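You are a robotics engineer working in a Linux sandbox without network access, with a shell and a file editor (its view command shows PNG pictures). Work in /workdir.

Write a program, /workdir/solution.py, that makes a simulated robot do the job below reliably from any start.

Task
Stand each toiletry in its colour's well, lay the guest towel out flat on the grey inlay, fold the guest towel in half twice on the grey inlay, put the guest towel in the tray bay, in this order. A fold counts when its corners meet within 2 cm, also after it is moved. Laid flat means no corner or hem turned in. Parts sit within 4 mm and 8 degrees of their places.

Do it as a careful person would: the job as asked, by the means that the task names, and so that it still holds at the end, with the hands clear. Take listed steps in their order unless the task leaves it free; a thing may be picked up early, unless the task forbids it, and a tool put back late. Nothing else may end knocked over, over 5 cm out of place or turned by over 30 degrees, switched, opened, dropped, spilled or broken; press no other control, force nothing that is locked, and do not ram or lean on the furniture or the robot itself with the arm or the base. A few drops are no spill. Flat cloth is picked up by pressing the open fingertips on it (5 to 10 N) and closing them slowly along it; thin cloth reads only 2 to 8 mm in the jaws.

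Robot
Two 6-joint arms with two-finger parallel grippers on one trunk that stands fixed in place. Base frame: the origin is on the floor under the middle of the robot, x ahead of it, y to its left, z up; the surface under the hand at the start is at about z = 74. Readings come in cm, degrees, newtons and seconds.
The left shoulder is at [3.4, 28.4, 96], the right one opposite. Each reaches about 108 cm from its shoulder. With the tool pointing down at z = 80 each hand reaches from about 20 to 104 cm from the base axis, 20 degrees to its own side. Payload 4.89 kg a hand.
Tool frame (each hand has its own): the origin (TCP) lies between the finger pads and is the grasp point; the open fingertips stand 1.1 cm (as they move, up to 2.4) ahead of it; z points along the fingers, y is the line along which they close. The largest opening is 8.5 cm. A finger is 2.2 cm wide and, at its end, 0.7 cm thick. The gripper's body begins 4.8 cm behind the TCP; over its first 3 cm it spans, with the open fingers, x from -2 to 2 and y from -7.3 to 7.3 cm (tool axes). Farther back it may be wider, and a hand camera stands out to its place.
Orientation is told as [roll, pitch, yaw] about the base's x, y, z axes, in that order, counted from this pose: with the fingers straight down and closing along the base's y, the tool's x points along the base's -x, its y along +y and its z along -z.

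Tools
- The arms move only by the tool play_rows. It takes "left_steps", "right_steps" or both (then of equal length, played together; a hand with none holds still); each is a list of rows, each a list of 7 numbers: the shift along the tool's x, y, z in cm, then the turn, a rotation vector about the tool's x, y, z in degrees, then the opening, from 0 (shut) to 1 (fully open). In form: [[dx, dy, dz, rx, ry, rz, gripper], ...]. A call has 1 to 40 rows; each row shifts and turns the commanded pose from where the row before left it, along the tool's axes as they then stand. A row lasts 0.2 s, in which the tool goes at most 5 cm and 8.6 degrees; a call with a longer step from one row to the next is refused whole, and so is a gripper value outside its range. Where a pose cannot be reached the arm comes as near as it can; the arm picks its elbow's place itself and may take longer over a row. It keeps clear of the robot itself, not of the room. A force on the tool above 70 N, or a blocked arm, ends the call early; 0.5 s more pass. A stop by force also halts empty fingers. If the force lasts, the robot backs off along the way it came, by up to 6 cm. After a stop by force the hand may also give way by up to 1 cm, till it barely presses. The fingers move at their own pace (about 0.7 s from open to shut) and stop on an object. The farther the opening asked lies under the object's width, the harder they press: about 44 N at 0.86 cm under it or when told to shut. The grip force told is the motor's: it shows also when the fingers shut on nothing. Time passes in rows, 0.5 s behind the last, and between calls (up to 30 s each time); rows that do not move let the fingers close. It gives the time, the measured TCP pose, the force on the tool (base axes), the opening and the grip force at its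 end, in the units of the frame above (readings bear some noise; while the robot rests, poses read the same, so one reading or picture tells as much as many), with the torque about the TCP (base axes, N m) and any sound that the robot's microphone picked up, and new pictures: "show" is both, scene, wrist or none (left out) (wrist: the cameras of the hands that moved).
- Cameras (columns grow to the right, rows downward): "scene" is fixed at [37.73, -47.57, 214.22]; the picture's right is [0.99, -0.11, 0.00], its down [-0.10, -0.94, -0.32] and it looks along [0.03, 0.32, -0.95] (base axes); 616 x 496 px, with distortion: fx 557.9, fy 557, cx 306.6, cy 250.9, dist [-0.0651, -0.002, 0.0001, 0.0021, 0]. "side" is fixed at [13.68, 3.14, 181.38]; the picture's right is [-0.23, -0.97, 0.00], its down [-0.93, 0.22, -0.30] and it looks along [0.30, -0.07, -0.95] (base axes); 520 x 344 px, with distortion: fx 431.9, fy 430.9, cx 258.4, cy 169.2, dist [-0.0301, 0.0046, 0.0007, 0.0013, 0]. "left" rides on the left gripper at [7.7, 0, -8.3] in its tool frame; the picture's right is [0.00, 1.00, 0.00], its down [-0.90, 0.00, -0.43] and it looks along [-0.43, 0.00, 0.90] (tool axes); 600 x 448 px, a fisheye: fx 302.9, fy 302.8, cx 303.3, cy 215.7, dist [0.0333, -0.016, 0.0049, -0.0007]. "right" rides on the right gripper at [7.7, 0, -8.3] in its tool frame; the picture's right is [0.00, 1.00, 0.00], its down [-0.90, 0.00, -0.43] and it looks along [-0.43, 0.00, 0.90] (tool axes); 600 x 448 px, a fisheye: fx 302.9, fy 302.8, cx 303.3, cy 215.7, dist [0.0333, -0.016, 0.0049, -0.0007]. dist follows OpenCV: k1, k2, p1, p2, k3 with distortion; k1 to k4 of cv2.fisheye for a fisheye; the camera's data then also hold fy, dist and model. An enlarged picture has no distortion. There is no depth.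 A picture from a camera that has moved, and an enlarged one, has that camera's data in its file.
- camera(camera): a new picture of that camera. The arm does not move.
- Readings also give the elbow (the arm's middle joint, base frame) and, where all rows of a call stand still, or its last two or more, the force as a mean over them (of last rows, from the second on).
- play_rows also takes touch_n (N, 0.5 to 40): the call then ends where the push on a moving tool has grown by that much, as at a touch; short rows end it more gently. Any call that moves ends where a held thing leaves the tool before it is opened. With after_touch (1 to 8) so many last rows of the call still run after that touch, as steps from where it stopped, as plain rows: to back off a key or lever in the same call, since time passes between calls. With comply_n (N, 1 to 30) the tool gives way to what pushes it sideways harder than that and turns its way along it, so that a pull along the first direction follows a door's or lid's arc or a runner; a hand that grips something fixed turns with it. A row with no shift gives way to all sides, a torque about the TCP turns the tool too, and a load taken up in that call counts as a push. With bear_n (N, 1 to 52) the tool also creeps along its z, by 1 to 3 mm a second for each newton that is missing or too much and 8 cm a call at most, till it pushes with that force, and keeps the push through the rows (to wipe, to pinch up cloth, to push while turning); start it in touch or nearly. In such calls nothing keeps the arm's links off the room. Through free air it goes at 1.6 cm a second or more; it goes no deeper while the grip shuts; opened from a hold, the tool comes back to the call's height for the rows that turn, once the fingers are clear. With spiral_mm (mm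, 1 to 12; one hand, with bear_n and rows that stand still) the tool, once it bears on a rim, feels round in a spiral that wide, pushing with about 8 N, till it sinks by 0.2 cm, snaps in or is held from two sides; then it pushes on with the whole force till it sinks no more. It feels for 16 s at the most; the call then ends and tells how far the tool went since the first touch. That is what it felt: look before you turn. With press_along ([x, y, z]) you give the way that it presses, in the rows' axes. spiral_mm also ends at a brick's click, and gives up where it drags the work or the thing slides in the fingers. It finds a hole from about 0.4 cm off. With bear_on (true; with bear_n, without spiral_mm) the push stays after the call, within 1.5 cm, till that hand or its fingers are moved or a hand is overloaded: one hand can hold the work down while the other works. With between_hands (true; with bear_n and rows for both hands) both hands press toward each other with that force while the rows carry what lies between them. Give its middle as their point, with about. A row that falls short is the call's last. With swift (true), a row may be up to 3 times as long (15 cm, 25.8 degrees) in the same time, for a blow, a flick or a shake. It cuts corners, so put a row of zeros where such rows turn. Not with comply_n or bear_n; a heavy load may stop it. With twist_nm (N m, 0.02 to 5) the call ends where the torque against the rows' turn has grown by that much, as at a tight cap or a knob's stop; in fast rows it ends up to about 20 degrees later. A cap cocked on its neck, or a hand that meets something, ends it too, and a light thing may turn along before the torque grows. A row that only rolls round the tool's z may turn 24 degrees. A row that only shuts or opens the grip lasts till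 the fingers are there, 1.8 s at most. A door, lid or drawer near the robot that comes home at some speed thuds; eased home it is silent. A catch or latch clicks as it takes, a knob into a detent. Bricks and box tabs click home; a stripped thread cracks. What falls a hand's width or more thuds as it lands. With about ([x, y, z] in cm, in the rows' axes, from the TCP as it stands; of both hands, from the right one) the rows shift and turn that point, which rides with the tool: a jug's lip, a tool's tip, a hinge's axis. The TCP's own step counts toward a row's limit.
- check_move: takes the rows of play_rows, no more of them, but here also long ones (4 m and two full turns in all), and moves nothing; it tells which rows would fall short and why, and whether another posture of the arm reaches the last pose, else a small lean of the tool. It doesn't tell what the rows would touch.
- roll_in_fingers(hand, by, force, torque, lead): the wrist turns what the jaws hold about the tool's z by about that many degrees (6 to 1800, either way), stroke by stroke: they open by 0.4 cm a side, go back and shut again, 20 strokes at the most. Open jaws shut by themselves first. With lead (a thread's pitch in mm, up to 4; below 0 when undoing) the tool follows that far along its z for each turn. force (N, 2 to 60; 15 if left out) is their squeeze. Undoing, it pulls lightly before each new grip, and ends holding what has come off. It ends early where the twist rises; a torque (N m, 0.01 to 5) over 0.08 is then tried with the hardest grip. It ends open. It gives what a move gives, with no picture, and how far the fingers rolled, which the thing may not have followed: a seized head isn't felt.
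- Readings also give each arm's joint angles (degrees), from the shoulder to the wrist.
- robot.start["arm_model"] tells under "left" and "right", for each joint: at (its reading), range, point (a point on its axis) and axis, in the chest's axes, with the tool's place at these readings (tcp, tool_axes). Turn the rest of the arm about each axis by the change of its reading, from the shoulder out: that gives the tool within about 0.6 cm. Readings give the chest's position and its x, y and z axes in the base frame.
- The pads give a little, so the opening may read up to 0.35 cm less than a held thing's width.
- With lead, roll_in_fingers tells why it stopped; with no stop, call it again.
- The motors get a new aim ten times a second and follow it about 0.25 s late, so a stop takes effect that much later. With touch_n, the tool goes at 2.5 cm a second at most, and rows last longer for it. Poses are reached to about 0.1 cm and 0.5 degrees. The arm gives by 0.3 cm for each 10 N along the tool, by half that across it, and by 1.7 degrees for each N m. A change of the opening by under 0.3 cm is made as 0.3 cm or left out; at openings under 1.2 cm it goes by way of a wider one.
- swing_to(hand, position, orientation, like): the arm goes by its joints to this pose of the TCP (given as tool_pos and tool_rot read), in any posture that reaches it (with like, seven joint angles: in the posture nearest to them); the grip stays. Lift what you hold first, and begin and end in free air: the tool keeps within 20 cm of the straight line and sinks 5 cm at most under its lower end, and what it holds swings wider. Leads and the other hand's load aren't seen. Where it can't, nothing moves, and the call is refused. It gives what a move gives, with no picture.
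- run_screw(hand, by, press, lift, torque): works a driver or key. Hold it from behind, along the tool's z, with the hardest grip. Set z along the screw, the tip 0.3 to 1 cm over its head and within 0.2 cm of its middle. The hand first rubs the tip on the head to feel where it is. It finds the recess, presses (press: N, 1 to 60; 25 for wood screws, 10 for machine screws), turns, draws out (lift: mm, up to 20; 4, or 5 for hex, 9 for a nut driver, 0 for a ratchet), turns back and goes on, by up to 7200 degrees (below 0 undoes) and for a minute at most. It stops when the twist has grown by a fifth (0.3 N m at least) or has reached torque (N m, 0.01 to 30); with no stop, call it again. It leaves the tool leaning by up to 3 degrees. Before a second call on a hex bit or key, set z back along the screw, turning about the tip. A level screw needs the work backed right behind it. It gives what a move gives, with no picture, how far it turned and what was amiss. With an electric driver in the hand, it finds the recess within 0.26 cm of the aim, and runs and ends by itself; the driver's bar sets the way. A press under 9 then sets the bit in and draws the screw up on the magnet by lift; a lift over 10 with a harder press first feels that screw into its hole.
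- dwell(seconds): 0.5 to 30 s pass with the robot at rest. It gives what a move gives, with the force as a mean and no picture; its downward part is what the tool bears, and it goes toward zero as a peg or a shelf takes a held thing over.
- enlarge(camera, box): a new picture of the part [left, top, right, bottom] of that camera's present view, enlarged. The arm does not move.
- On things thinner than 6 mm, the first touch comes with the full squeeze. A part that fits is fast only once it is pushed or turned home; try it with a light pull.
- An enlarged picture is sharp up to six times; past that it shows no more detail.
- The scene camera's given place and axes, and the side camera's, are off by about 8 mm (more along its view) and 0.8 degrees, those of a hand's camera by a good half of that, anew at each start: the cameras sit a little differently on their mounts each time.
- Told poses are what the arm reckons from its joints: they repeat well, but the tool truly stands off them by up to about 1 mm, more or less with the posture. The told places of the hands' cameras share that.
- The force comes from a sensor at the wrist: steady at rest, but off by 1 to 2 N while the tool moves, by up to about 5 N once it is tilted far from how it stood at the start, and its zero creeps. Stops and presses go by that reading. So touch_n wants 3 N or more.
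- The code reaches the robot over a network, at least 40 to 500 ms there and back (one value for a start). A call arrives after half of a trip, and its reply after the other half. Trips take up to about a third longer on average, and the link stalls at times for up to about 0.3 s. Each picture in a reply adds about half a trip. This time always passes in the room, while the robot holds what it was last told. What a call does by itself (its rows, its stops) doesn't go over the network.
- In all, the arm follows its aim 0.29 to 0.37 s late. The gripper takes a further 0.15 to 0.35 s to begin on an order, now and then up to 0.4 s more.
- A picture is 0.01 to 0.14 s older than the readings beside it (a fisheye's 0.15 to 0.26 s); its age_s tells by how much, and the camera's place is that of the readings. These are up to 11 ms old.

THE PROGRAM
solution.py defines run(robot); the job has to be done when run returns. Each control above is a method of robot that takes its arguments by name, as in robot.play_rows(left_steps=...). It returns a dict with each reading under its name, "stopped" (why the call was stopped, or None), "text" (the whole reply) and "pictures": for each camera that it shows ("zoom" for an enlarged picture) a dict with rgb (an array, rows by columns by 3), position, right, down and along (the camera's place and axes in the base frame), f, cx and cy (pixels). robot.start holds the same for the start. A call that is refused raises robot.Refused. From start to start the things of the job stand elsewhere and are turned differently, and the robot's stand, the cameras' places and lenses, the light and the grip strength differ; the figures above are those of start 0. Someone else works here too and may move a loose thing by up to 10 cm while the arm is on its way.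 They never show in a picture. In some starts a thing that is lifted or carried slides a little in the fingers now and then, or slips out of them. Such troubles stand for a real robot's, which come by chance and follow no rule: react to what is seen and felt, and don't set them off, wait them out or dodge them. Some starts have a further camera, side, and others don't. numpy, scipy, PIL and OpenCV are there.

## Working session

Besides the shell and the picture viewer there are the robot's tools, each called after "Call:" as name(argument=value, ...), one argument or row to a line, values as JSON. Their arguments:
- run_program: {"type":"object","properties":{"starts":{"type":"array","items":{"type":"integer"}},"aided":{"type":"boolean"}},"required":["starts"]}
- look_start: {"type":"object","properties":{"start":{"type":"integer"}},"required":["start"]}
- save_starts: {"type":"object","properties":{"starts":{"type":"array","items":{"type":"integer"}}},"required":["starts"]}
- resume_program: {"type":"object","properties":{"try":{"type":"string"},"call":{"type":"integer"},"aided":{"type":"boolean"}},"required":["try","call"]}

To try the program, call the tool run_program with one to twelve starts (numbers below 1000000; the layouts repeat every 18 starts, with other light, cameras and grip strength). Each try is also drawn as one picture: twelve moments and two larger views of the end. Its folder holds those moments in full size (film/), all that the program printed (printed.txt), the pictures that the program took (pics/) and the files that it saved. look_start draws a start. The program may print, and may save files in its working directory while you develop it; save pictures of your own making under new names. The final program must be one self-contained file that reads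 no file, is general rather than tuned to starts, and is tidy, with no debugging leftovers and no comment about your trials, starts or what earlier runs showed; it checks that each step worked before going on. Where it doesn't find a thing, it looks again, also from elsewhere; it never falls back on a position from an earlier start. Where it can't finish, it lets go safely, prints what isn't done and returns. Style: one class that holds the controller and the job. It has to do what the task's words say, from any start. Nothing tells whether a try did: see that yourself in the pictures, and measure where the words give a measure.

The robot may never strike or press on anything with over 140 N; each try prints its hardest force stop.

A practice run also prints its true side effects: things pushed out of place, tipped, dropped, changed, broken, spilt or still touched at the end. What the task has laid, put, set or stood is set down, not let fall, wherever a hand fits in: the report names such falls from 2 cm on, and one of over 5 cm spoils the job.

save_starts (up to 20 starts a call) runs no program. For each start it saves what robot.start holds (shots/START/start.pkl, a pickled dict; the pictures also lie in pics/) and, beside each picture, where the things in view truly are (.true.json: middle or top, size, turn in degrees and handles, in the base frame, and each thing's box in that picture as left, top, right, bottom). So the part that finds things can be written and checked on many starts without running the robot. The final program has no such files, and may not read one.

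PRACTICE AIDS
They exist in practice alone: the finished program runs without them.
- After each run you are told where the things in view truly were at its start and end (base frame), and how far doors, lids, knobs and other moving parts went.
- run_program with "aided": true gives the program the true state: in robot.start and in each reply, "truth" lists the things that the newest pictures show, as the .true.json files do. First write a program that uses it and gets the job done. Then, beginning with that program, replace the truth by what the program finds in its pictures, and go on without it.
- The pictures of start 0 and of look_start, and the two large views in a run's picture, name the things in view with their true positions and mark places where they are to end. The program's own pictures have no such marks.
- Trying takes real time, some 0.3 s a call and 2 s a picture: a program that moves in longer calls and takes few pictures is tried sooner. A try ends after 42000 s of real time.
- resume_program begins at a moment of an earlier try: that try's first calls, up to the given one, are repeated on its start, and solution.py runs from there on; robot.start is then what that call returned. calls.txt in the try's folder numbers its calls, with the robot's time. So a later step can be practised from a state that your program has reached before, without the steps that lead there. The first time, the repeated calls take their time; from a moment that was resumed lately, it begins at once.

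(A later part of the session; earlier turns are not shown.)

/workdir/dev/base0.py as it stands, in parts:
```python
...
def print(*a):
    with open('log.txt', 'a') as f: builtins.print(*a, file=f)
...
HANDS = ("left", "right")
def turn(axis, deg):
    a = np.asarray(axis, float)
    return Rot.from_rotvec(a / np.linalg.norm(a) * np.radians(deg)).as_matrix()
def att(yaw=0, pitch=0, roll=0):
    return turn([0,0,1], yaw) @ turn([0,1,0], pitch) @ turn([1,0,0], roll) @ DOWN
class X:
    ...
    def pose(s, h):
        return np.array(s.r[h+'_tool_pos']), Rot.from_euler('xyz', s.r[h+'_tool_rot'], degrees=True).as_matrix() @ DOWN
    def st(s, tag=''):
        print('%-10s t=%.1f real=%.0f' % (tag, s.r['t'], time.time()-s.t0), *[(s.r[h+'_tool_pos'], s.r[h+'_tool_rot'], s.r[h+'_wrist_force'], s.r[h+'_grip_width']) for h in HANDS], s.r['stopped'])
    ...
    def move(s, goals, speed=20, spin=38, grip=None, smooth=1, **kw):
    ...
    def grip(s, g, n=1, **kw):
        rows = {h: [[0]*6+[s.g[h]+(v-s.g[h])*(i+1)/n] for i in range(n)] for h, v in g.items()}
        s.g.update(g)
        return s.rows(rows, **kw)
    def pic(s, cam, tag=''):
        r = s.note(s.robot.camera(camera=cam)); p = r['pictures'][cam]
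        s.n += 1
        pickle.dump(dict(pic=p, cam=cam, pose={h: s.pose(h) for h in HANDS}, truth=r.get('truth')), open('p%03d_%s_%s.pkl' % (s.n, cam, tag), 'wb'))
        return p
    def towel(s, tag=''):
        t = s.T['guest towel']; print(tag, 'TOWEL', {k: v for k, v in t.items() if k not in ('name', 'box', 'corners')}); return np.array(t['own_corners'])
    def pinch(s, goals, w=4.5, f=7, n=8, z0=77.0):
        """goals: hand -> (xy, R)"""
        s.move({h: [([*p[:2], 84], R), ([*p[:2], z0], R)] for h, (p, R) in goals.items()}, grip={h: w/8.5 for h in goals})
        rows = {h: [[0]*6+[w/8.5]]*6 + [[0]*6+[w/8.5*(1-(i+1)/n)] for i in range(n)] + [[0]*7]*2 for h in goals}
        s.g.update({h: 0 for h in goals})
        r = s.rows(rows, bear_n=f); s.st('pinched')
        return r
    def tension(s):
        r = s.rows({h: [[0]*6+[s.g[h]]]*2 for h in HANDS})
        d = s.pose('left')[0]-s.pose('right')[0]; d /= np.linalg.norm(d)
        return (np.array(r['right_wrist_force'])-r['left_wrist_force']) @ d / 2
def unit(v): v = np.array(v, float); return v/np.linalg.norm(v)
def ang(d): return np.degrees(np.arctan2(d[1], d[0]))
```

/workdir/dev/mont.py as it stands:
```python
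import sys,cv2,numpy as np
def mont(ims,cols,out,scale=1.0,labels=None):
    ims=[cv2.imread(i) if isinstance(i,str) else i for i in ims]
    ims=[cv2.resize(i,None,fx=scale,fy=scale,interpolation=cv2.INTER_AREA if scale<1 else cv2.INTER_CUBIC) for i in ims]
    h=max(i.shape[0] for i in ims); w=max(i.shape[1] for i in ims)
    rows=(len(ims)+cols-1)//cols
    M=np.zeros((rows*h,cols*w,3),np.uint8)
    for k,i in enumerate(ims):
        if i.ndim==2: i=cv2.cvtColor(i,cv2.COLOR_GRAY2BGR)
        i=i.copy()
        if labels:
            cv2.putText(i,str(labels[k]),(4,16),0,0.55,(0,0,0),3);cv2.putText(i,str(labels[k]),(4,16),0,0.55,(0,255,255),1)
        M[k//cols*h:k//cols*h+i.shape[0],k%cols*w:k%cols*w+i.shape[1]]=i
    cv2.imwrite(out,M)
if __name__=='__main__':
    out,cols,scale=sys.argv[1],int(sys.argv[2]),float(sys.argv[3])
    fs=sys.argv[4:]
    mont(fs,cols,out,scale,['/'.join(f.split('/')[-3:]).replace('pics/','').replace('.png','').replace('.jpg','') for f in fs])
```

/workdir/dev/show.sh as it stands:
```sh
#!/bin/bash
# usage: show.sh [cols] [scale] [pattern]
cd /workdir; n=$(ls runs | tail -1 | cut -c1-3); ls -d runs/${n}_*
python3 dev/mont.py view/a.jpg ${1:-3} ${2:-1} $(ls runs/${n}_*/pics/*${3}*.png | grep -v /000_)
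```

Call:
run_program(
  starts=[16,2,6,15],
  aided=true,
)

```text
start 16: the program ran to its end; ended at 80 s after 29 calls; force stops 0; side effects: none; picture: runs/007_start16/film.png
truly, at the start (base frame, cm): bath oil flask middle [57.5, 35.6, 78.7], turned -165.0 degrees; mouthwash flask middle [52.6, 28.6, 78.4], turned 116.0 degrees; hand cream flask middle [41.0, 26.2, 78.3], turned 13.0 degrees; bath salts jar middle [66.3, 36.1, 77.7], turned -14.0 degrees; sun lotion flask middle [50.6, 34.5, 78.5], turned -21.0 degrees; lip balm pot middle [42.7, 40.2, 75.5], turned 3.0 degrees; guest towel middle [62.9, 2.2, 76.4], its own corners [[58.9, 2.3, 74.3], [71.0, -5.9, 74.3], [74.4, 7.1, 74.3], [47.3, 3.6, 74.3]], 26% lying open; grey inlay top [56.0, -1.0, 74.0], turned -90.0 degrees; tray bay top [55.0, -38.1, 74.6], turned -90.0 degrees; work board middle [55.1, 30.5, 74.4], turned -89.0 degrees; bath tray middle [55.0, -41.5, 75.1], turned -90.0 degrees
truly, at the end (base frame, cm): bath oil flask middle [57.5, 35.6, 78.7], turned -165.0 degrees; mouthwash flask middle [52.6, 28.6, 78.4], turned 116.0 degrees; hand cream flask middle [41.0, 26.2, 78.3], turned 13.0 degrees; bath salts jar middle [66.3, 36.1, 77.7], turned -14.0 degrees; sun lotion flask middle [50.6, 34.5, 78.5], turned -21.0 degrees; lip balm pot middle [42.7, 40.2, 75.5], turned 3.0 degrees; guest towel middle [62.3, -4.9, 75.3], its own corners [[59.4, -4.4, 75.3], [47.5, -24.6, 74.4], [66.8, -20.8, 77.5], [67.7, 20.1, 75.3]], 43% lying open; grey inlay top [56.0, -1.0, 74.0], turned -90.0 degrees; tray bay top [55.0, -38.1, 74.6], turned -90.0 degrees; work board middle [55.1, 30.5, 74.4], turned -89.0 degrees; bath tray middle [55.0, -41.5, 75.1], turned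 -90.0 degrees

start 2: the program ran to its end; ended at 79 s after 29 calls; force stops 0; side effects: none; picture: runs/007_start2/film.png
truly, at the start (base frame, cm): bath oil flask middle [56.0, 27.8, 78.7], turned -174.0 degrees; mouthwash flask middle [67.4, 32.8, 78.4], turned -118.0 degrees; hand cream flask middle [39.6, 27.2, 78.3], turned -12.0 degrees; bath salts jar middle [56.2, 39.4, 75.8], turned 8.0 degrees; sun lotion flask middle [50.9, 25.7, 78.5], turned 34.0 degrees; lip balm pot middle [51.3, 33.1, 77.3], turned 25.0 degrees; guest towel middle [54.6, 2.7, 76.2], its own corners [[50.7, 2.4, 74.3], [63.6, -4.8, 74.3], [65.9, 8.3, 74.3], [38.7, 3.6, 74.3]], 26% lying open; grey inlay top [56.0, -1.0, 74.0], turned -90.0 degrees; tray bay top [55.0, -38.1, 74.6], turned -90.0 degrees; work board middle [53.8, 28.8, 74.4], turned -86.0 degrees; bath tray middle [55.0, -41.5, 75.1], turned -90.0 degrees; letter box door of flat 7 middle [66.2, -64.6, 100.7], turned to 0.0 degrees (shut 0.0, open 88.0)
truly, at the end (base frame, cm): bath oil flask middle [56.0, 27.8, 78.7], turned -174.0 degrees; mouthwash flask middle [67.4, 32.8, 78.4], turned -118.0 degrees; hand cream flask middle [39.6, 27.2, 78.3], turned -12.0 degrees; bath salts jar middle [56.2, 39.4, 75.8], turned 8.0 degrees; sun lotion flask middle [50.9, 25.7, 78.5], turned 34.0 degrees; lip balm pot middle [51.3, 33.1, 77.3], turned 25.0 degrees; guest towel middle [62.5, -5.0, 75.2], its own corners [[59.1, -5.0, 75.5], [48.0, -25.0, 74.3], [66.3, -20.8, 76.7], [68.8, 20.3, 76.0]], 44% lying open; grey inlay top [56.0, -1.0, 74.0], turned -90.0 degrees; tray bay top [55.0, -38.1, 74.6], turned -90.0 degrees; work board middle [53.8, 28.8, 74.4], turned -86.0 degrees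; bath tray middle [55.0, -41.5, 75.1], turned -90.0 degrees
truly, parts that move: letter box door of flat 7 turns from 0 (shut) to 88 (open) degrees: 0 at the start, 0 to 0 on the way, 0 at the end

start 6: the program ran to its end; ended at 78 s after 27 calls; force stops 0; side effects: none; picture: runs/007_start6/film.png
truly, at the start (base frame, cm): bath oil flask middle [60.7, 41.7, 78.7], turned -131.0 degrees; mouthwash flask middle [74.7, 35.2, 78.4], turned -53.0 degrees; hand cream flask middle [56.3, 34.9, 78.3], turned 32.0 degrees; bath salts jar middle [67.2, 30.2, 77.7], turned 6.0 degrees; sun lotion flask middle [51.2, 35.8, 78.5], turned -8.0 degrees; lip balm pot middle [47.1, 37.7, 77.3], turned 87.0 degrees; guest towel middle [67.1, 5.2, 76.3], its own corners [[63.0, 4.8, 74.3], [74.7, -4.0, 74.3], [78.5, 9.2, 74.3], [52.8, 7.7, 74.3]], 26% lying open; grey inlay top [61.0, 4.0, 74.0], turned -90.0 degrees; tray bay top [60.0, -33.1, 74.6], turned -90.0 degrees; work board middle [60.3, 36.4, 74.4], turned -107.0 degrees; bath tray middle [60.0, -36.5, 75.1], turned -90.0 degrees
truly, at the end (base frame, cm): bath oil flask middle [60.7, 41.7, 78.7], turned -131.0 degrees; mouthwash flask middle [74.7, 35.2, 78.4], turned -53.0 degrees; hand cream flask middle [56.3, 34.9, 78.3], turned 32.0 degrees; bath salts jar middle [67.2, 30.2, 77.7], turned 6.0 degrees; sun lotion flask middle [51.2, 35.8, 78.5], turned -8.0 degrees; lip balm pot middle [47.1, 37.7, 77.3], turned 87.0 degrees; guest towel middle [67.5, 1.4, 75.0], its own corners [[70.0, -2.1, 76.4], [51.9, -17.3, 74.9], [72.5, -16.3, 75.6], [70.0, 23.3, 77.3]], 49% lying open; grey inlay top [61.0, 4.0, 74.0], turned -90.0 degrees; tray bay top [60.0, -33.1, 74.6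], turned -90.0 degrees; work board middle [60.3, 36.4, 74.4], turned -107.0 degrees; bath tray middle [60.0, -36.5, 75.1], turned -90.0 degrees
truly, parts that move: letter box lock of flat 8 turns from 0 (shut) to 90 (open) degrees: 0 at the start, 0 to 0 on the way, 0 at the end; letter box door of flat 8 turns from 0 (shut) to 88 (open) degrees: 0 at the start, 0 to 0 on the way, 0 at the end

start 15: the program ran to its end; ended at 83 s after 35 calls; force stops 0; side effects: none; picture: runs/007_start15/film.png
truly, at the start (base frame, cm): bath oil flask middle [51.4, 32.5, 78.7], turned 138.0 degrees; mouthwash flask middle [80.4, 21.9, 75.6], turned 80.0 degrees; hand cream flask middle [58.1, 23.4, 78.3], turned 123.0 degrees; bath salts jar middle [68.0, 36.0, 75.8], turned 166.0 degrees; sun lotion flask middle [59.3, 32.5, 78.5], turned -13.0 degrees; lip balm pot middle [47.4, 27.6, 77.3], turned -84.0 degrees; guest towel middle [58.0, 0.7, 76.3], its own corners [[53.9, 0.1, 74.3], [67.1, -6.5, 74.3], [66.8, 4.1, 74.3], [42.0, 0.6, 74.3]], 27% lying open; grey inlay top [61.0, -6.0, 74.0], turned -90.0 degrees; tray bay top [60.0, -43.1, 74.6], turned -90.0 degrees; work board middle [61.4, 27.1, 74.4], turned -101.0 degrees; bath tray middle [60.0, -46.5, 75.1], turned -90.0 degrees; letter flap of flat 7 middle [71.2, -69.6, 104.0], turned to -0.0 degrees (shut 0.0, open 80.0); letter box door of flat 7 middle [71.2, -69.6, 100.7], turned to 0.0 degrees (shut 0.0, open 88.0); letter box door of flat 6 middle [44.2, -69.6, 113.2], turned to 0.0 degrees (shut 0.0, open 88.0)
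truly, at the end (base frame, cm): bath oil flask middle [51.4, 32.5, 78.7], turned 138.0 degrees; mouthwash flask middle [80.4, 21.9, 75.6], turned 80.0 degrees; hand cream flask middle [58.1, 23.4, 78.3], turned 123.0 degrees; bath salts jar middle [68.0, 36.0, 75.8], turned 166.0 degrees; sun lotion flask middle [59.3, 32.5, 78.5], turned -13.0 degrees; lip balm pot middle [47.4, 27.6, 77.3], turned -84.0 degrees; guest towel middle [68.4, -9.6, 75.2], its own corners [[63.6, -8.3, 76.3], [52.8, -28.7, 74.3], [70.8, -27.0, 75.7], [72.2, 15.8, 75.0]], 42% lying open; grey inlay top [61.0, -6.0, 74.0], turned -90.0 degrees; tray bay top [60.0, -43.1, 74.6], turned -90.0 degrees; work board middle [61.4, 27.1, 74.4], turned -101.0 degrees; bath tray middle [60.0, -46.5, 75.1], turned -90.0 degrees
truly, parts that move: letter flap of flat 7 turns from 0 (shut) to 80 (open) degrees: -0 at the start, -0 to -0 on the way, -0 at the end; letter box door of flat 7 turns from 0 (shut) to 88 (open) degrees: 0 at the start, 0 to 0 on the way, 0 at the end; letter box door of flat 6 turns from 0 (shut) to 88 (open) degrees: 0 at the start, 0 to 0 on the way, 0 at the end
```

```bash
cd /workdir; dev/show.sh 6 0.53; for d in runs/007*; do grep -E '^(3|4)[0-9] ' $d/log.txt | cut -c1-8 | tr '\n' ' '; tail -2 $d/log.txt | cut -c1-220; done
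```

```text
runs/007_start15
runs/007_start16
runs/007_start2
runs/007_start6
37 0.352 38 0.753 39 0.702 40 0.952 41 3.652  TOWEL {'centre': [68.4, -9.6, 75.2], 'top_z': 77.5, 'own_corners': [[63.6, -8.3, 76.3], [52.8, -28.7, 74.3], [70.8, -27.0, 75.7], [72.2, 15.8, 75.0]], 'lies_open': 0.42}
           t=82.2 real=329 ([62.88, 10.19, 99.67], [-0.2, 19.8, 0.3], [0.4, -0.2, 0.2], 8.48) ([62.99, -21.93, 99.96], [-0.2, 19.8, -0.1], [0.0, 0.2, -0.1], 8.52) None
37 0.498 38 1.848  TOWEL {'centre': [62.3, -4.9, 75.3], 'top_z': 77.8, 'own_corners': [[59.4, -4.4, 75.3], [47.5, -24.6, 74.4], [66.8, -20.8, 77.5], [67.7, 20.1, 75.3]], 'lies_open': 0.43}
           t=79.4 real=290 ([57.9, 15.04, 100.04], [0.2, 19.7, 0.0], [-0.3, -0.6, -1.1], 8.48) ([58.0, -16.82, 99.94], [-0.3, 20.0, 0.0], [-0.4, 0.6, -0.5], 8.53) None
37 1.001 38 1.952  TOWEL {'centre': [62.5, -5.0, 75.2], 'top_z': 77.8, 'own_corners': [[59.1, -5.0, 75.5], [48.0, -25.0, 74.3], [66.3, -20.8, 76.7], [68.8, 20.3, 76.0]], 'lies_open': 0.44}
           t=77.9 real=302 ([58.05, 15.01, 100.1], [0.2, 19.9, 0.2], [0.2, -0.5, -1.1], 8.48) ([57.92, -16.87, 99.99], [-0.4, 19.7, -0.1], [0.6, -0.6, 0.0], 8.53) None
37 4.299  TOWEL {'centre': [67.5, 1.4, 75.0], 'top_z': 77.8, 'own_corners': [[70.0, -2.1, 76.4], [51.9, -17.3, 74.9], [72.5, -16.3, 75.6], [70.0, 23.3, 77.3]], 'lies_open': 0.49}
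           t=77.1 real=319 ([62.9, 20.18, 99.7], [0.1, 20.0, 0.0], [-0.1, 0.3, -1.0], 8.47) ([62.96, -12.03, 100.03], [0.2, 19.9, 0.1], [1.3, 1.0, 0.6], 8.51) None
```

View /workdir/view/a.jpg

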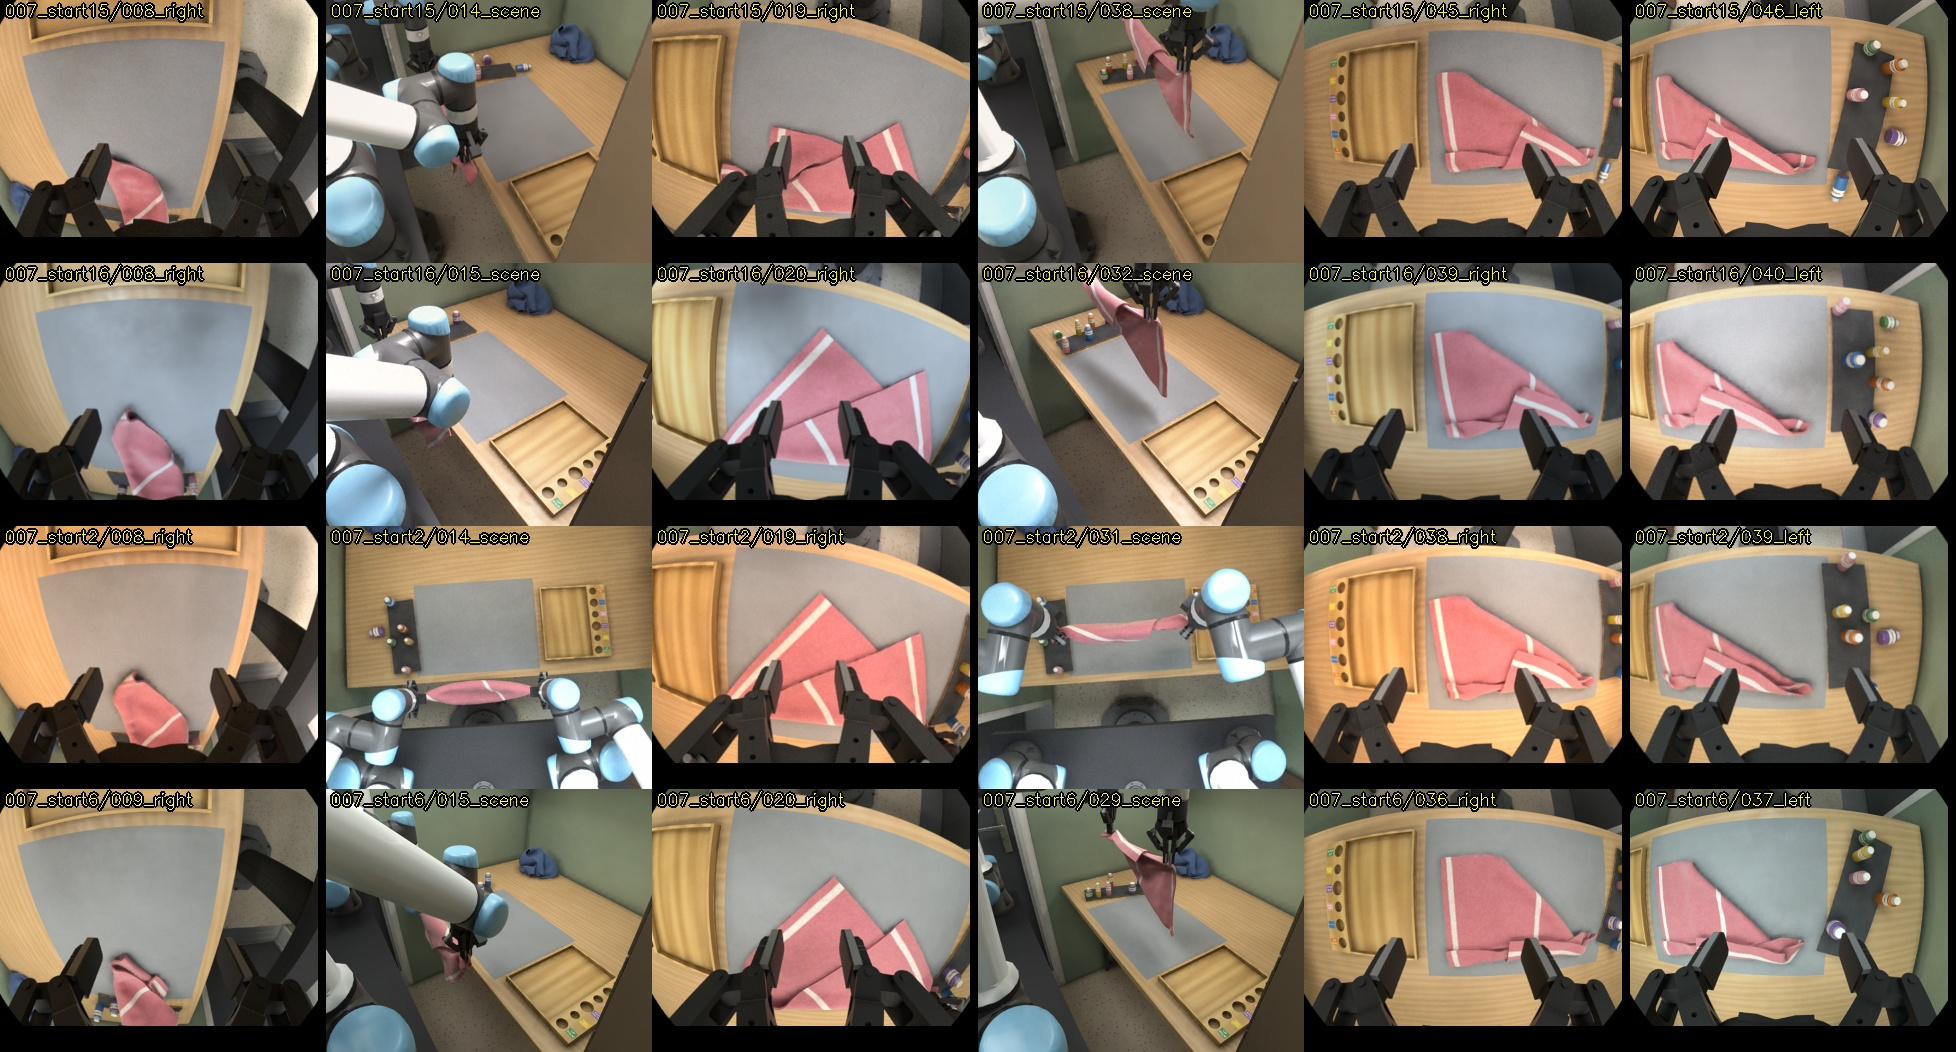

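```bash
cd /workdir/dev
cat > e7.py <<'E'
def pinch2(x, goals, w=3.0, f=7, n=4):
    """goals: hand -> (xy of the finger that stays, R, side of that finger along tool y)"""
    x.move({h: [([*(p-sd*w/2*R[:2,1]), 82], R), ([*(p-sd*w/2*R[:2,1]), 77.2], R)] for h, (p, R, sd) in goals.items()}, grip={h: w/8.5 for h in goals})
    rows = {h: [[0]*6+[w/8.5]]*5 + [[0, sd*w/2/n, 0,0,0,0, w/8.5*(1-(i+1)/n)] for i in range(n)] + [[0]*7]*1 for h, (p, R, sd) in goals.items()}
    x.g.update({h: 0 for h in goals})
    x.rows(rows, bear_n=f); x.st('pinched2')
def run(robot):
    x = X(robot)
    var = {51.8: 0, 64.59: 1, 64.42: 2, 52.75: 3, 68.22: 4, 49.38: 5}[x.r['left_tool_pos'][0]]
    C = x.towel(); ix, iy = x.T['grey inlay']['top'][:2]; ex = ix-22
    c = C[3]; d = unit((np.array(x.T['guest towel']['centre'])-c)[:2])
    p = c[:2] + 2.5*d
    x.move({'left': ([*p, 90], att(ang(d))), 'right': ([52,iy-18,92], att(90,-5))})
    x.pinch({'left': (p, att(ang(d)))}, n=4)
    x.move({'left': [([*p, 84], None), ([ix-6,iy-7,128], att(-60,-25))]}, speed=20, smooth=6); x.st()
    x.move({'left': [([ix-6,iy+9,119], att(-75,-10)), ([ix-6,iy+26,106], att(-90,0))]}, speed=15, smooth=6); x.st(); x.pic('scene'); C = x.towel()
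    c = C[1]; d = unit((np.array(x.T['guest towel']['centre'])-c)[:2])
    p = c[:2] + 2.0*d
    x.pinch({'right': (p, att(ang(d)))}, n=4)
    def both(px, w, z, yaw): return {'right': ([px,iy-w/2,z], att(yaw)), 'left': ([px,iy+w/2,z], att(-yaw))}
    def seq(*L): return {h: [l[h] for l in L] for h in HANDS}
    x.move(seq(both(ix-10, 44, 106, 90), both(ex-5, 44, 106, 90), both(ex-5, 44, 88, 90)), smooth=5); x.st()
    x.move(seq(both(ix+3, 44, 84, 90), both(ix+12, 44, 79, 90)), speed=15, smooth=3)
    x.grip({'left': 0.5}, 1); 
    x.move({'left': [([ix+12,iy+20,88], None), ([ix-6,iy+10,90], att(-10,10))]}); x.pic('scene'); C = x.towel()
    c = C[0]; d = unit(unit((C[3]-c)[:2])+unit((C[1]-c)[:2]))
    p = c[:2] + 2.5*d
    x.pinch({'left': (p, att(ang(d)))}, n=4)
    x.move(both(ix-8, 34, 111, 100), smooth=4); t0 = x.tension()
    for w in (36,37,38,39,40,41,42):
        x.move(both(ix-8, w, 111, 100), speed=5); t = x.tension()-t0; print(w, t)
        if t > 1.5: break
    w -= 0.7
    x.move(seq(both(ex-5, w, 111, 100), both(ex-5, w, 92, 100)), smooth=5); x.st()
    x.move(seq(both(ix, w, 82, 135), both(ix+12.5, w, 77.3, 135)), speed=15, smooth=3); x.st()
    x.grip({'right': 0.5, 'left': .5}, 3)
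    def look():
        x.move({h: [(x.pose(h)[0]+[0,0,6], None), ([ix+2, iy+sg*14, 100], att(0, 20))] for h, sg in zip(HANDS, (1, -1))}, grip={'left': 1, 'right': 1}); x.pic('right'); x.pic('left'); return x.towel()
    C = look()
    # fold right short edge to the left
    o = np.argsort(C[:,1]); Rr = sorted(o[:2], key=lambda i: C[i,0]); Ll = sorted(o[2:], key=lambda i: C[i,0])
    u = unit((C[Ll].mean(0)-C[Rr].mean(0))[:2]); v = np.array([u[1], -u[0]])
    inn, w, tilt = [(2.2, 3.0, 0), (2.2, 3.0, 40), (3.0, 4.0, 0), (3.0, 4.0, 40), (3.2, 2.6, 0), (3.2, 2.6, 40)][var]
    R = att(ang(v))
    src = {'right': C[Rr[0],:2]+inn*u+1.5*v, 'left': C[Rr[1],:2]+inn*u-1.5*v}
    dst = {'right': C[Ll[0],:2]-inn*u+1.5*v, 'left': C[Ll[1],:2]-inn*u-1.5*v}
    x.move({h: ([*src[h], 92], R) for h in HANDS})
    pinch2(x, {h: (src[h], R, 1) for h in HANDS}, w); x.pic('right'); x.pic('left')
    W = {h: [] for h in HANDS}
    for s_, z in ((.08, 5), (.25, 11), (.5, 15), (.75, 11), (.95, 4), (1, 1)):
        for h in HANDS:
            Rt = turn([*v, 0], -tilt*s_) @ R
            W[h].append((np.array([*(src[h]+(dst[h]-src[h])*s_), 74.4+z]) - 2.4*Rt[:,2], Rt))
    x.move(W, speed=14, smooth=3); x.st('folded'); x.pic('right'); x.pic('left'); x.towel('held')
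    x.grip({'right': 0.45, 'left': .45}, 2); x.pic('right'); x.pic('left'); x.towel('open')
    x.move({h: (x.pose(h)[0]+[0,0,10], R) for h in HANDS}); x.pic('right'); x.pic('left'); x.towel('clear')
E
cat base0.py e7.py > ../solution.py
```

```text
(no output)
```

Call:
run_program(
  starts=[16,2,6,15,7,8],
  aided=true,
)

```text
start 16: the program ran to its end; ended at 103 s after 43 calls; force stops 0; side effects: none; picture: runs/008_start16/film.png
truly, at the start (base frame, cm): bath oil flask middle [57.5, 35.6, 78.7], turned -165.0 degrees; mouthwash flask middle [52.6, 28.6, 78.4], turned 116.0 degrees; hand cream flask middle [41.0, 26.2, 78.3], turned 13.0 degrees; bath salts jar middle [66.3, 36.1, 77.7], turned -14.0 degrees; sun lotion flask middle [50.6, 34.5, 78.5], turned -21.0 degrees; lip balm pot middle [42.7, 40.2, 75.5], turned 3.0 degrees; guest towel middle [62.9, 2.2, 76.4], its own corners [[58.9, 2.3, 74.3], [71.0, -5.9, 74.3], [74.4, 7.1, 74.3], [47.3, 3.6, 74.3]], 26% lying open; grey inlay top [56.0, -1.0, 74.0], turned -90.0 degrees; tray bay top [55.0, -38.1, 74.6], turned -90.0 degrees; work board middle [55.1, 30.5, 74.4], turned -89.0 degrees; bath tray middle [55.0, -41.5, 75.1], turned -90.0 degrees
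truly, at the end (base frame, cm): bath oil flask middle [57.5, 35.6, 78.7], turned -165.0 degrees; mouthwash flask middle [52.6, 28.6, 78.4], turned 116.0 degrees; hand cream flask middle [41.0, 26.2, 78.3], turned 13.0 degrees; bath salts jar middle [66.3, 36.1, 77.7], turned -14.0 degrees; sun lotion flask middle [50.6, 34.5, 78.5], turned -21.0 degrees; lip balm pot middle [42.7, 40.2, 75.5], turned 3.0 degrees; guest towel middle [56.5, -2.5, 74.3], its own corners [[72.3, 17.7, 74.4], [72.2, -23.1, 74.7], [43.7, -24.6, 74.3], [43.1, 19.9, 74.4]], 94% lying open; grey inlay top [56.0, -1.0, 74.0], turned -90.0 degrees; tray bay top [55.0, -38.1, 74.6], turned -90.0 degrees; bath tray middle [55.0, -41.5, 75.1], turned -90.0 degrees

start 2: the program ran to its end; ended at 105 s after 43 calls; force stops 0; side effects: none; picture: runs/008_start2/film.png
truly, at the start (base frame, cm): bath oil flask middle [56.0, 27.8, 78.7], turned -174.0 degrees; mouthwash flask middle [67.4, 32.8, 78.4], turned -118.0 degrees; hand cream flask middle [39.6, 27.2, 78.3], turned -12.0 degrees; bath salts jar middle [56.2, 39.4, 75.8], turned 8.0 degrees; sun lotion flask middle [50.9, 25.7, 78.5], turned 34.0 degrees; lip balm pot middle [51.3, 33.1, 77.3], turned 25.0 degrees; guest towel middle [54.6, 2.7, 76.2], its own corners [[50.7, 2.4, 74.3], [63.6, -4.8, 74.3], [65.9, 8.3, 74.3], [38.7, 3.6, 74.3]], 26% lying open; grey inlay top [56.0, -1.0, 74.0], turned -90.0 degrees; tray bay top [55.0, -38.1, 74.6], turned -90.0 degrees; work board middle [53.8, 28.8, 74.4], turned -86.0 degrees; bath tray middle [55.0, -41.5, 75.1], turned -90.0 degrees; letter box door of flat 7 middle [66.2, -64.6, 100.7], turned to 0.0 degrees (shut 0.0, open 88.0)
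truly, at the end (base frame, cm): bath oil flask middle [56.0, 27.8, 78.7], turned -174.0 degrees; mouthwash flask middle [67.4, 32.8, 78.4], turned -118.0 degrees; hand cream flask middle [39.6, 27.2, 78.3], turned -12.0 degrees; bath salts jar middle [56.2, 39.4, 75.8], turned 8.0 degrees; sun lotion flask middle [50.9, 25.7, 78.5], turned 34.0 degrees; lip balm pot middle [51.3, 33.1, 77.3], turned 25.0 degrees; guest towel middle [55.8, -1.7, 74.4], its own corners [[70.2, 19.5, 76.0], [71.3, -22.2, 74.8], [42.1, -23.9, 74.3], [43.4, 20.7, 74.5]], 91% lying open; grey inlay top [56.0, -1.0, 74.0], turned -90.0 degrees; tray bay top [55.0, -38.1, 74.6], turned -90.0 degrees; bath tray middle [55.0, -41.5, 75.1], turned -90.0 degrees
truly, parts that move: letter box door of flat 7 turns from 0 (shut) to 88 (open) degrees: 0 at the start, 0 to 0 on the way, 0 at the end

start 6: the program ran to its end; ended at 122 s after 47 calls; force stops 0; side effects: none; picture: runs/008_start6/film.png
truly, at the start (base frame, cm): bath oil flask middle [60.7, 41.7, 78.7], turned -131.0 degrees; mouthwash flask middle [74.7, 35.2, 78.4], turned -53.0 degrees; hand cream flask middle [56.3, 34.9, 78.3], turned 32.0 degrees; bath salts jar middle [67.2, 30.2, 77.7], turned 6.0 degrees; sun lotion flask middle [51.2, 35.8, 78.5], turned -8.0 degrees; lip balm pot middle [47.1, 37.7, 77.3], turned 87.0 degrees; guest towel middle [67.1, 5.2, 76.3], its own corners [[63.0, 4.8, 74.3], [74.7, -4.0, 74.3], [78.5, 9.2, 74.3], [52.8, 7.7, 74.3]], 26% lying open; grey inlay top [61.0, 4.0, 74.0], turned -90.0 degrees; tray bay top [60.0, -33.1, 74.6], turned -90.0 degrees; work board middle [60.3, 36.4, 74.4], turned -107.0 degrees; bath tray middle [60.0, -36.5, 75.1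], turned -90.0 degrees
truly, at the end (base frame, cm): bath oil flask middle [60.7, 41.7, 78.7], turned -131.0 degrees; mouthwash flask middle [74.7, 35.2, 78.4], turned -53.0 degrees; hand cream flask middle [56.3, 34.9, 78.3], turned 32.0 degrees; bath salts jar middle [67.2, 30.2, 77.7], turned 6.0 degrees; sun lotion flask middle [51.2, 35.8, 78.5], turned -8.0 degrees; lip balm pot middle [47.1, 37.7, 77.3], turned 87.0 degrees; guest towel middle [60.7, 14.7, 74.8], its own corners [[75.3, 25.9, 75.3], [75.4, 24.5, 75.6], [47.7, 24.2, 75.1], [46.8, 25.8, 74.3]], 48% lying open; grey inlay top [61.0, 4.0, 74.0], turned -90.0 degrees; tray bay top [60.0, -33.1, 74.6], turned -90.0 degrees; work board middle [60.3, 36.4, 74.4], turned -107.0 degrees; blue shorts middle [109.7, 38.4, 78.1], its own corners (two of the hem, then the upper outer ends) [[103.9, 40.4, 74.2], [105.0, 29.0, 74.1], [115.4, 28.4, 74.2], [117.5, 41.2, 75.8]], the middle of its top edge [111.1, 32.3, 74.1], 15% lying open
truly, parts that move: letter box lock of flat 8 turns from 0 (shut) to 90 (open) degrees: 0 at the start, 0 to 0 on the way, 0 at the end; letter box door of flat 8 turns from 0 (shut) to 88 (open) degrees: 0 at the start, 0 to 0 on the way, 0 at the end; letter box door of flat 6 turns from 0 (shut) to 88 (open) degrees: 0 at the start, 0 to 0 on the way, 0 at the end

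start 15: the program ran to its end; ended at 92 s after 39 calls; force stops 0; side effects: bt towel on the floor; picture: runs/008_start15/film.png
truly, at the start (base frame, cm): bath oil flask middle [51.4, 32.5, 78.7], turned 138.0 degrees; mouthwash flask middle [80.4, 21.9, 75.6], turned 80.0 degrees; hand cream flask middle [58.1, 23.4, 78.3], turned 123.0 degrees; bath salts jar middle [68.0, 36.0, 75.8], turned 166.0 degrees; sun lotion flask middle [59.3, 32.5, 78.5], turned -13.0 degrees; lip balm pot middle [47.4, 27.6, 77.3], turned -84.0 degrees; guest towel middle [58.0, 0.7, 76.3], its own corners [[53.9, 0.1, 74.3], [67.1, -6.5, 74.3], [66.8, 4.1, 74.3], [42.0, 0.6, 74.3]], 27% lying open; grey inlay top [61.0, -6.0, 74.0], turned -90.0 degrees; tray bay top [60.0, -43.1, 74.6], turned -90.0 degrees; work board middle [61.4, 27.1, 74.4], turned -101.0 degrees; bath tray middle [60.0, -46.5, 75.1], turned -90.0 degrees; letter flap of flat 7 middle [71.2, -69.6, 104.0], turned to -0.0 degrees (shut 0.0, open 80.0); letter box door of flat 7 middle [71.2, -69.6, 100.7], turned to 0.0 degrees (shut 0.0, open 88.0); letter box door of flat 6 middle [44.2, -69.6, 113.2], turned to 0.0 degrees (shut 0.0, open 88.0)
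truly, at the end (base frame, cm): bath oil flask middle [51.4, 32.5, 78.7], turned 138.0 degrees; mouthwash flask middle [80.4, 21.9, 75.6], turned 80.0 degrees; hand cream flask middle [58.1, 23.4, 78.3], turned 123.0 degrees; bath salts jar middle [68.0, 36.0, 75.8], turned 166.0 degrees; sun lotion flask middle [59.3, 32.5, 78.5], turned -13.0 degrees; lip balm pot middle [47.4, 27.6, 77.3], turned -84.0 degrees; guest towel middle [37.5, 15.3, 2.0], its own corners [[25.4, 4.6, 0.3], [48.1, 19.5, 0.5], [43.5, 5.4, 0.6], [37.2, 30.4, 0.3]], 30% lying open; grey inlay top [61.0, -6.0, 74.0], turned -90.0 degrees; tray bay top [60.0, -43.1, 74.6], turned -90.0 degrees; work board middle [61.4, 27.1, 74.4], turned -101.0 degrees
truly, parts that move: letter flap of flat 7 turns from 0 (shut) to 80 (open) degrees: -0 at the start, -0 to -0 on the way, -0 at the end; letter box door of flat 7 turns from 0 (shut) to 88 (open) degrees: 0 at the start, 0 to 0 on the way, 0 at the end; letter box door of flat 6 turns from 0 (shut) to 88 (open) degrees: 0 at the start, 0 to 0 on the way, 0 at the end

start 7: the program ran to its end; ended at 104 s after 49 calls; force stops 0; side effects: none; picture: runs/008_start7/film.png
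truly, at the start (base frame, cm): bath oil flask middle [58.3, 28.8, 78.7], turned 75.0 degrees; mouthwash flask middle [70.1, 34.3, 78.4], turned 103.0 degrees; hand cream flask middle [37.8, 25.7, 75.3], turned 96.0 degrees; bath salts jar middle [70.5, 25.0, 77.7], turned -80.0 degrees; sun lotion flask middle [61.1, 23.5, 78.5], turned -70.0 degrees; lip balm pot middle [45.0, 35.0, 75.5], turned -174.0 degrees; guest towel middle [61.9, 4.5, 76.3], its own corners [[57.8, 4.7, 74.3], [69.3, -4.7, 74.3], [73.8, 8.1, 74.3], [46.2, 7.2, 74.3]], 26% lying open; grey inlay top [56.0, -1.0, 74.0], turned -90.0 degrees; tray bay top [55.0, -38.1, 74.6], turned -90.0 degrees; work board middle [56.1, 28.0, 74.4], turned -84.0 degrees; bath tray middle [55.0, -41.5, 75.1], turned -90.0 degrees; blue shorts middle [104.7, 33.4, 78.1], its own corners (two of the hem, then the upper outer ends) [[98.9, 35.4, 74.2], [100.0, 24.0, 74.1], [110.4, 23.4, 74.2], [112.5, 36.2, 75.8]], the middle of its top edge [106.1, 27.3, 74.1], 15% lying open
truly, at the end (base frame, cm): bath oil flask middle [58.3, 28.8, 78.7], turned 75.0 degrees; mouthwash flask middle [70.1, 34.3, 78.4], turned 103.0 degrees; hand cream flask middle [37.8, 25.7, 75.3], turned 96.0 degrees; bath salts jar middle [70.5, 25.0, 77.7], turned -80.0 degrees; sun lotion flask middle [57.0, 16.2, 75.2], turned -27.0 degrees; lip balm pot middle [45.0, 35.0, 75.5], turned -174.0 degrees; guest towel middle [56.3, 10.1, 74.9], its own corners [[71.0, 21.3, 75.6], [69.7, 19.9, 76.6], [45.0, 19.6, 76.9], [44.5, 21.0, 74.3]], 46% lying open; grey inlay top [56.0, -1.0, 74.0], turned -90.0 degrees; tray bay top [55.0, -38.1, 74.6], turned -90.0 degrees; work board middle [56.1, 28.0, 74.4], turned -84.0 degrees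; blue shorts middle [104.7, 33.4, 78.1], its own corners (two of the hem, then the upper outer ends) [[98.9, 35.4, 74.2], [100.0, 24.0, 74.1], [110.4, 23.4, 74.2], [112.5, 36.2, 75.8]], the middle of its top edge [106.1, 27.3, 74.1], 15% lying open
truly, parts that move: letter box lock of flat 8 turns from 0 (shut) to 90 (open) degrees: 0 at the start, 0 to 0 on the way, 0 at the end; letter box door of flat 8 turns from 0 (shut) to 88 (open) degrees: 0 at the start, 0 to 0 on the way, 0 at the end; letter box door of flat 6 turns from 0 (shut) to 88 (open) degrees: 0 at the start, 0 to 0 on the way, 0 at the end; letter flap of flat 6 turns from 0 (shut) to 80 (open) degrees: -0 at the start, -0 to -0 on the way, -0 at the end; letter flap of flat 8 turns from 0 (shut) to 80 (open) degrees: -0 at the start, -0 to -0 on the way, -0 at the end

start 8: the program ran to its end; ended at 99 s after 39 calls; force stops 0; side effects: none; picture: runs/008_start8/film.png
truly, at the start (base frame, cm): bath oil flask middle [48.4, 30.8, 78.7], turned -147.0 degrees; mouthwash flask middle [35.2, 22.9, 75.6], turned -64.0 degrees; hand cream flask middle [52.1, 25.6, 78.3], turned 118.0 degrees; bath salts jar middle [69.7, 35.8, 77.7], turned 45.0 degrees; sun lotion flask middle [42.4, 35.7, 78.5], turned -117.0 degrees; lip balm pot middle [57.9, 33.4, 77.3], turned -45.0 degrees; guest towel middle [60.2, 1.9, 76.3], its own corners [[56.2, 1.1, 74.3], [69.5, -5.1, 74.3], [69.2, 5.7, 74.3], [44.4, 1.1, 74.3]], 27% lying open; grey inlay top [56.0, -1.0, 74.0], turned -90.0 degrees; tray bay top [55.0, -38.1, 74.6], turned -90.0 degrees; work board middle [55.0, 30.5, 74.4], turned -90.0 degrees; bath tray middle [55.0, -41.5, 75.1], turned -90.0 degrees
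truly, at the end (base frame, cm): bath oil flask middle [48.4, 30.8, 78.7], turned -147.0 degrees; mouthwash flask middle [35.2, 22.9, 75.6], turned -64.0 degrees; hand cream flask middle [52.1, 25.6, 78.3], turned 118.0 degrees; bath salts jar middle [69.7, 35.8, 77.7], turned 45.0 degrees; sun lotion flask middle [42.4, 35.7, 78.5], turned -117.0 degrees; lip balm pot middle [57.9, 33.4, 77.3], turned -45.0 degrees; guest towel middle [57.7, 8.5, 74.6], its own corners [[73.4, 19.1, 74.5], [73.3, 17.1, 75.6], [44.5, 19.4, 76.1], [44.2, 21.3, 74.4]], 51% lying open; grey inlay top [56.0, -1.0, 74.0], turned -90.0 degrees; tray bay top [55.0, -38.1, 74.6], turned -90.0 degrees; work board middle [55.0, 30.5, 74.4], turned -90.0 degrees; blue shorts middle [104.7, 33.4, 78.1], its own corners (two of the hem, then the upper outer ends) [[98.9, 35.4, 74.2], [100.0, 24.0, 74.1], [110.4, 23.4, 74.2], [112.5, 36.2, 75.8]], the middle of its top edge [106.1, 27.3, 74.1], 15% lying open
truly, parts that move: letter box door of flat 8 turns from 0 (shut) to 88 (open) degrees: 0 at the start, 0 to 0 on the way, 0 at the end
```

```bash
cd /workdir; dev/show.sh 10 0.33 '[ft]'; for d in runs/008*; do echo $d; grep -E '^(3|4)[0-9] ' $d/log.txt | cut -c1-8 | tr '\n' ' '; echo; tail -6 $d/log.txt | grep -v -E '^(open|folded)' | cut -c1-220; done
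```

```text
runs/008_start15
runs/008_start16
runs/008_start2
runs/008_start6
runs/008_start7
runs/008_start8
runs/008_start15
36 18.39 
 TOWEL {'centre': [37.5, 15.3, 2.0], 'top_z': 6.4, 'own_corners': [[25.4, 4.6, 0.3], [48.1, 19.5, 0.5], [43.5, 5.4, 0.6], [37.2, 30.4, 0.3]], 'lies_open': 0.3}
pinched2   t=84.9 real=407 ([43.26, 8.72, 76.41], [0.2, 0.0, -22.1], [-1.8, -1.7, 7.9], 0.0) ([27.88, 6.76, 75.88], [0.0, 0.1, -22.7], [-0.3, -0.2, 0.0], 0.0) None
held TOWEL {'centre': [37.5, 15.3, 2.0], 'top_z': 6.4, 'own_corners': [[25.4, 4.6, 0.3], [48.1, 19.5, 0.5], [43.5, 5.4, 0.6], [37.2, 30.4, 0.3]], 'lies_open': 0.3}
clear TOWEL {'centre': [37.5, 15.3, 2.0], 'top_z': 6.4, 'own_corners': [[25.4, 4.6, 0.3], [48.1, 19.5, 0.5], [43.5, 5.4, 0.6], [37.2, 30.4, 0.3]], 'lies_open': 0.3}
runs/008_start16
36 0.400 37 1.000 38 2.550 
 TOWEL {'centre': [56.4, -2.6, 74.3], 'top_z': 75.7, 'own_corners': [[72.4, 17.6, 74.5], [71.0, -23.0, 75.7], [42.7, -24.6, 74.3], [43.4, 20.1, 74.4]], 'lies_open': 0.94}
pinched2   t=93.7 real=397 ([69.65, -20.93, 76.77], [-0.3, -0.4, -1.7], [-1.6, -2.4, 7.0], 0.35) ([44.36, -22.51, 76.72], [-0.3, -0.3, -1.3], [0.6, -2.4, 6.7], 0.11) None
held TOWEL {'centre': [56.6, -2.4, 74.5], 'top_z': 79.8, 'own_corners': [[72.3, 17.7, 74.4], [71.0, -18.2, 79.8], [43.8, -24.6, 74.3], [43.1, 19.9, 74.4]], 'lies_open': 0.91}
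clear TOWEL {'centre': [56.5, -2.5, 74.3], 'top_z': 75.5, 'own_corners': [[72.3, 17.7, 74.4], [72.2, -23.1, 74.7], [43.7, -24.6, 74.3], [43.1, 19.9, 74.4]], 'lies_open': 0.94}
runs/008_start2
36 0.399 37 0.498 38 2.250 
 TOWEL {'centre': [55.6, -1.6, 74.4], 'top_z': 76.9, 'own_corners': [[69.1, 20.2, 75.4], [71.0, -22.2, 74.3], [41.2, -23.8, 74.3], [43.7, 20.8, 74.5]], 'lies_open': 0.91}
pinched2   t=95.3 real=404 ([69.56, -20.06, 76.67], [-0.3, -0.1, -0.3], [-1.3, -2.4, 6.6], 0.28) ([42.82, -21.58, 76.69], [-0.1, -0.3, -0.2], [0.0, -1.9, 6.4], 0.04) None
held TOWEL {'centre': [55.9, -1.5, 74.6], 'top_z': 79.5, 'own_corners': [[70.2, 19.5, 76.0], [70.0, -17.1, 79.5], [42.3, -23.9, 74.3], [43.4, 20.7, 74.5]], 'lies_open': 0.87}
clear TOWEL {'centre': [55.8, -1.7, 74.4], 'top_z': 77.6, 'own_corners': [[70.2, 19.5, 76.0], [71.3, -22.2, 74.8], [42.1, -23.9, 74.3], [43.4, 20.7, 74.5]], 'lies_open': 0.91}
runs/008_start6
36 0.502 37 0.051 38 0.351 39 0.701 40 2.051 
 TOWEL {'centre': [60.4, 4.6, 74.4], 'top_z': 77.2, 'own_corners': [[75.6, 24.8, 75.3], [76.8, -14.4, 74.3], [47.6, -18.5, 74.3], [47.4, 26.1, 74.3]], 'lies_open': 0.9}
pinched2   t=107.0 real=465 ([75.21, -11.67, 76.76], [-0.1, 0.2, 0.9], [-1.1, -2.3, 7.2], 0.41) ([49.09, -15.48, 76.74], [0.2, -0.2, 0.7], [0.2, -1.6, 6.1], 0.37) None
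held TOWEL {'centre': [60.7, 14.7, 74.8], 'top_z': 76.8, 'own_corners': [[75.6, 25.5, 75.5], [75.6, 21.8, 75.0], [47.0, 23.1, 75.0], [46.8, 26.0, 74.3]], 'lies_open': 0.48}
clear TOWEL {'centre': [60.7, 14.7, 74.8], 'top_z': 76.8, 'own_corners': [[75.3, 25.9, 75.3], [75.4, 24.5, 75.6], [47.7, 24.2, 75.1], [46.8, 25.8, 74.3]], 'lies_open': 0.48}
runs/008_start7
36 0.248 37 0.399 38 0.198 39 0.348 40 0.998 41 2.898 
 TOWEL {'centre': [55.6, -0.4, 74.5], 'top_z': 77.3, 'own_corners': [[70.3, 20.6, 76.3], [70.4, -21.6, 74.5], [40.9, -21.9, 74.3], [45.4, 21.9, 75.6]], 'lies_open': 0.9}
pinched2   t=94.5 real=414 ([69.17, -18.54, 76.75], [-0.5, -0.2, -3.0], [-1.1, -2.4, 8.0], 0.72) ([42.53, -18.85, 76.75], [0.1, 0.0, -3.0], [0.7, -1.0, 6.6], 0.32) None
held TOWEL {'centre': [56.3, 10.4, 74.9], 'top_z': 78.3, 'own_corners': [[70.4, 21.7, 76.0], [69.2, 15.9, 75.4], [44.9, 18.7, 75.0], [45.0, 22.0, 75.7]], 'lies_open': 0.45}
clear TOWEL {'centre': [56.3, 10.1, 74.9], 'top_z': 77.9, 'own_corners': [[71.0, 21.3, 75.6], [69.7, 19.9, 76.6], [45.0, 19.6, 76.9], [44.5, 21.0, 74.3]], 'lies_open': 0.46}
runs/008_start8
36 8.700 
 TOWEL {'centre': [56.9, -2.8, 74.3], 'top_z': 75.1, 'own_corners': [[73.3, 18.2, 74.6], [70.5, -25.0, 75.0], [41.0, -24.1, 74.3], [44.2, 20.5, 74.4]], 'lies_open': 0.99}
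pinched2   t=85.5 real=357 ([69.33, -21.82, 76.9], [-0.5, -0.3, -4.2], [-0.5, 0.5, 8.3], 0.76) ([42.73, -21.03, 76.86], [-0.1, -0.3, -3.7], [1.4, -1.9, 7.3], 0.6) None
held TOWEL {'centre': [57.7, 8.1, 74.7], 'top_z': 76.4, 'own_corners': [[73.3, 18.7, 74.5], [72.4, 13.6, 75.9], [44.1, 17.0, 75.2], [44.3, 20.9, 74.5]], 'lies_open': 0.51}
clear TOWEL {'centre': [57.7, 8.5, 74.6], 'top_z': 76.1, 'own_corners': [[73.4, 19.1, 74.5], [73.3, 17.1, 75.6], [44.5, 19.4, 76.1], [44.2, 21.3, 74.4]], 'lies_open': 0.51}
```

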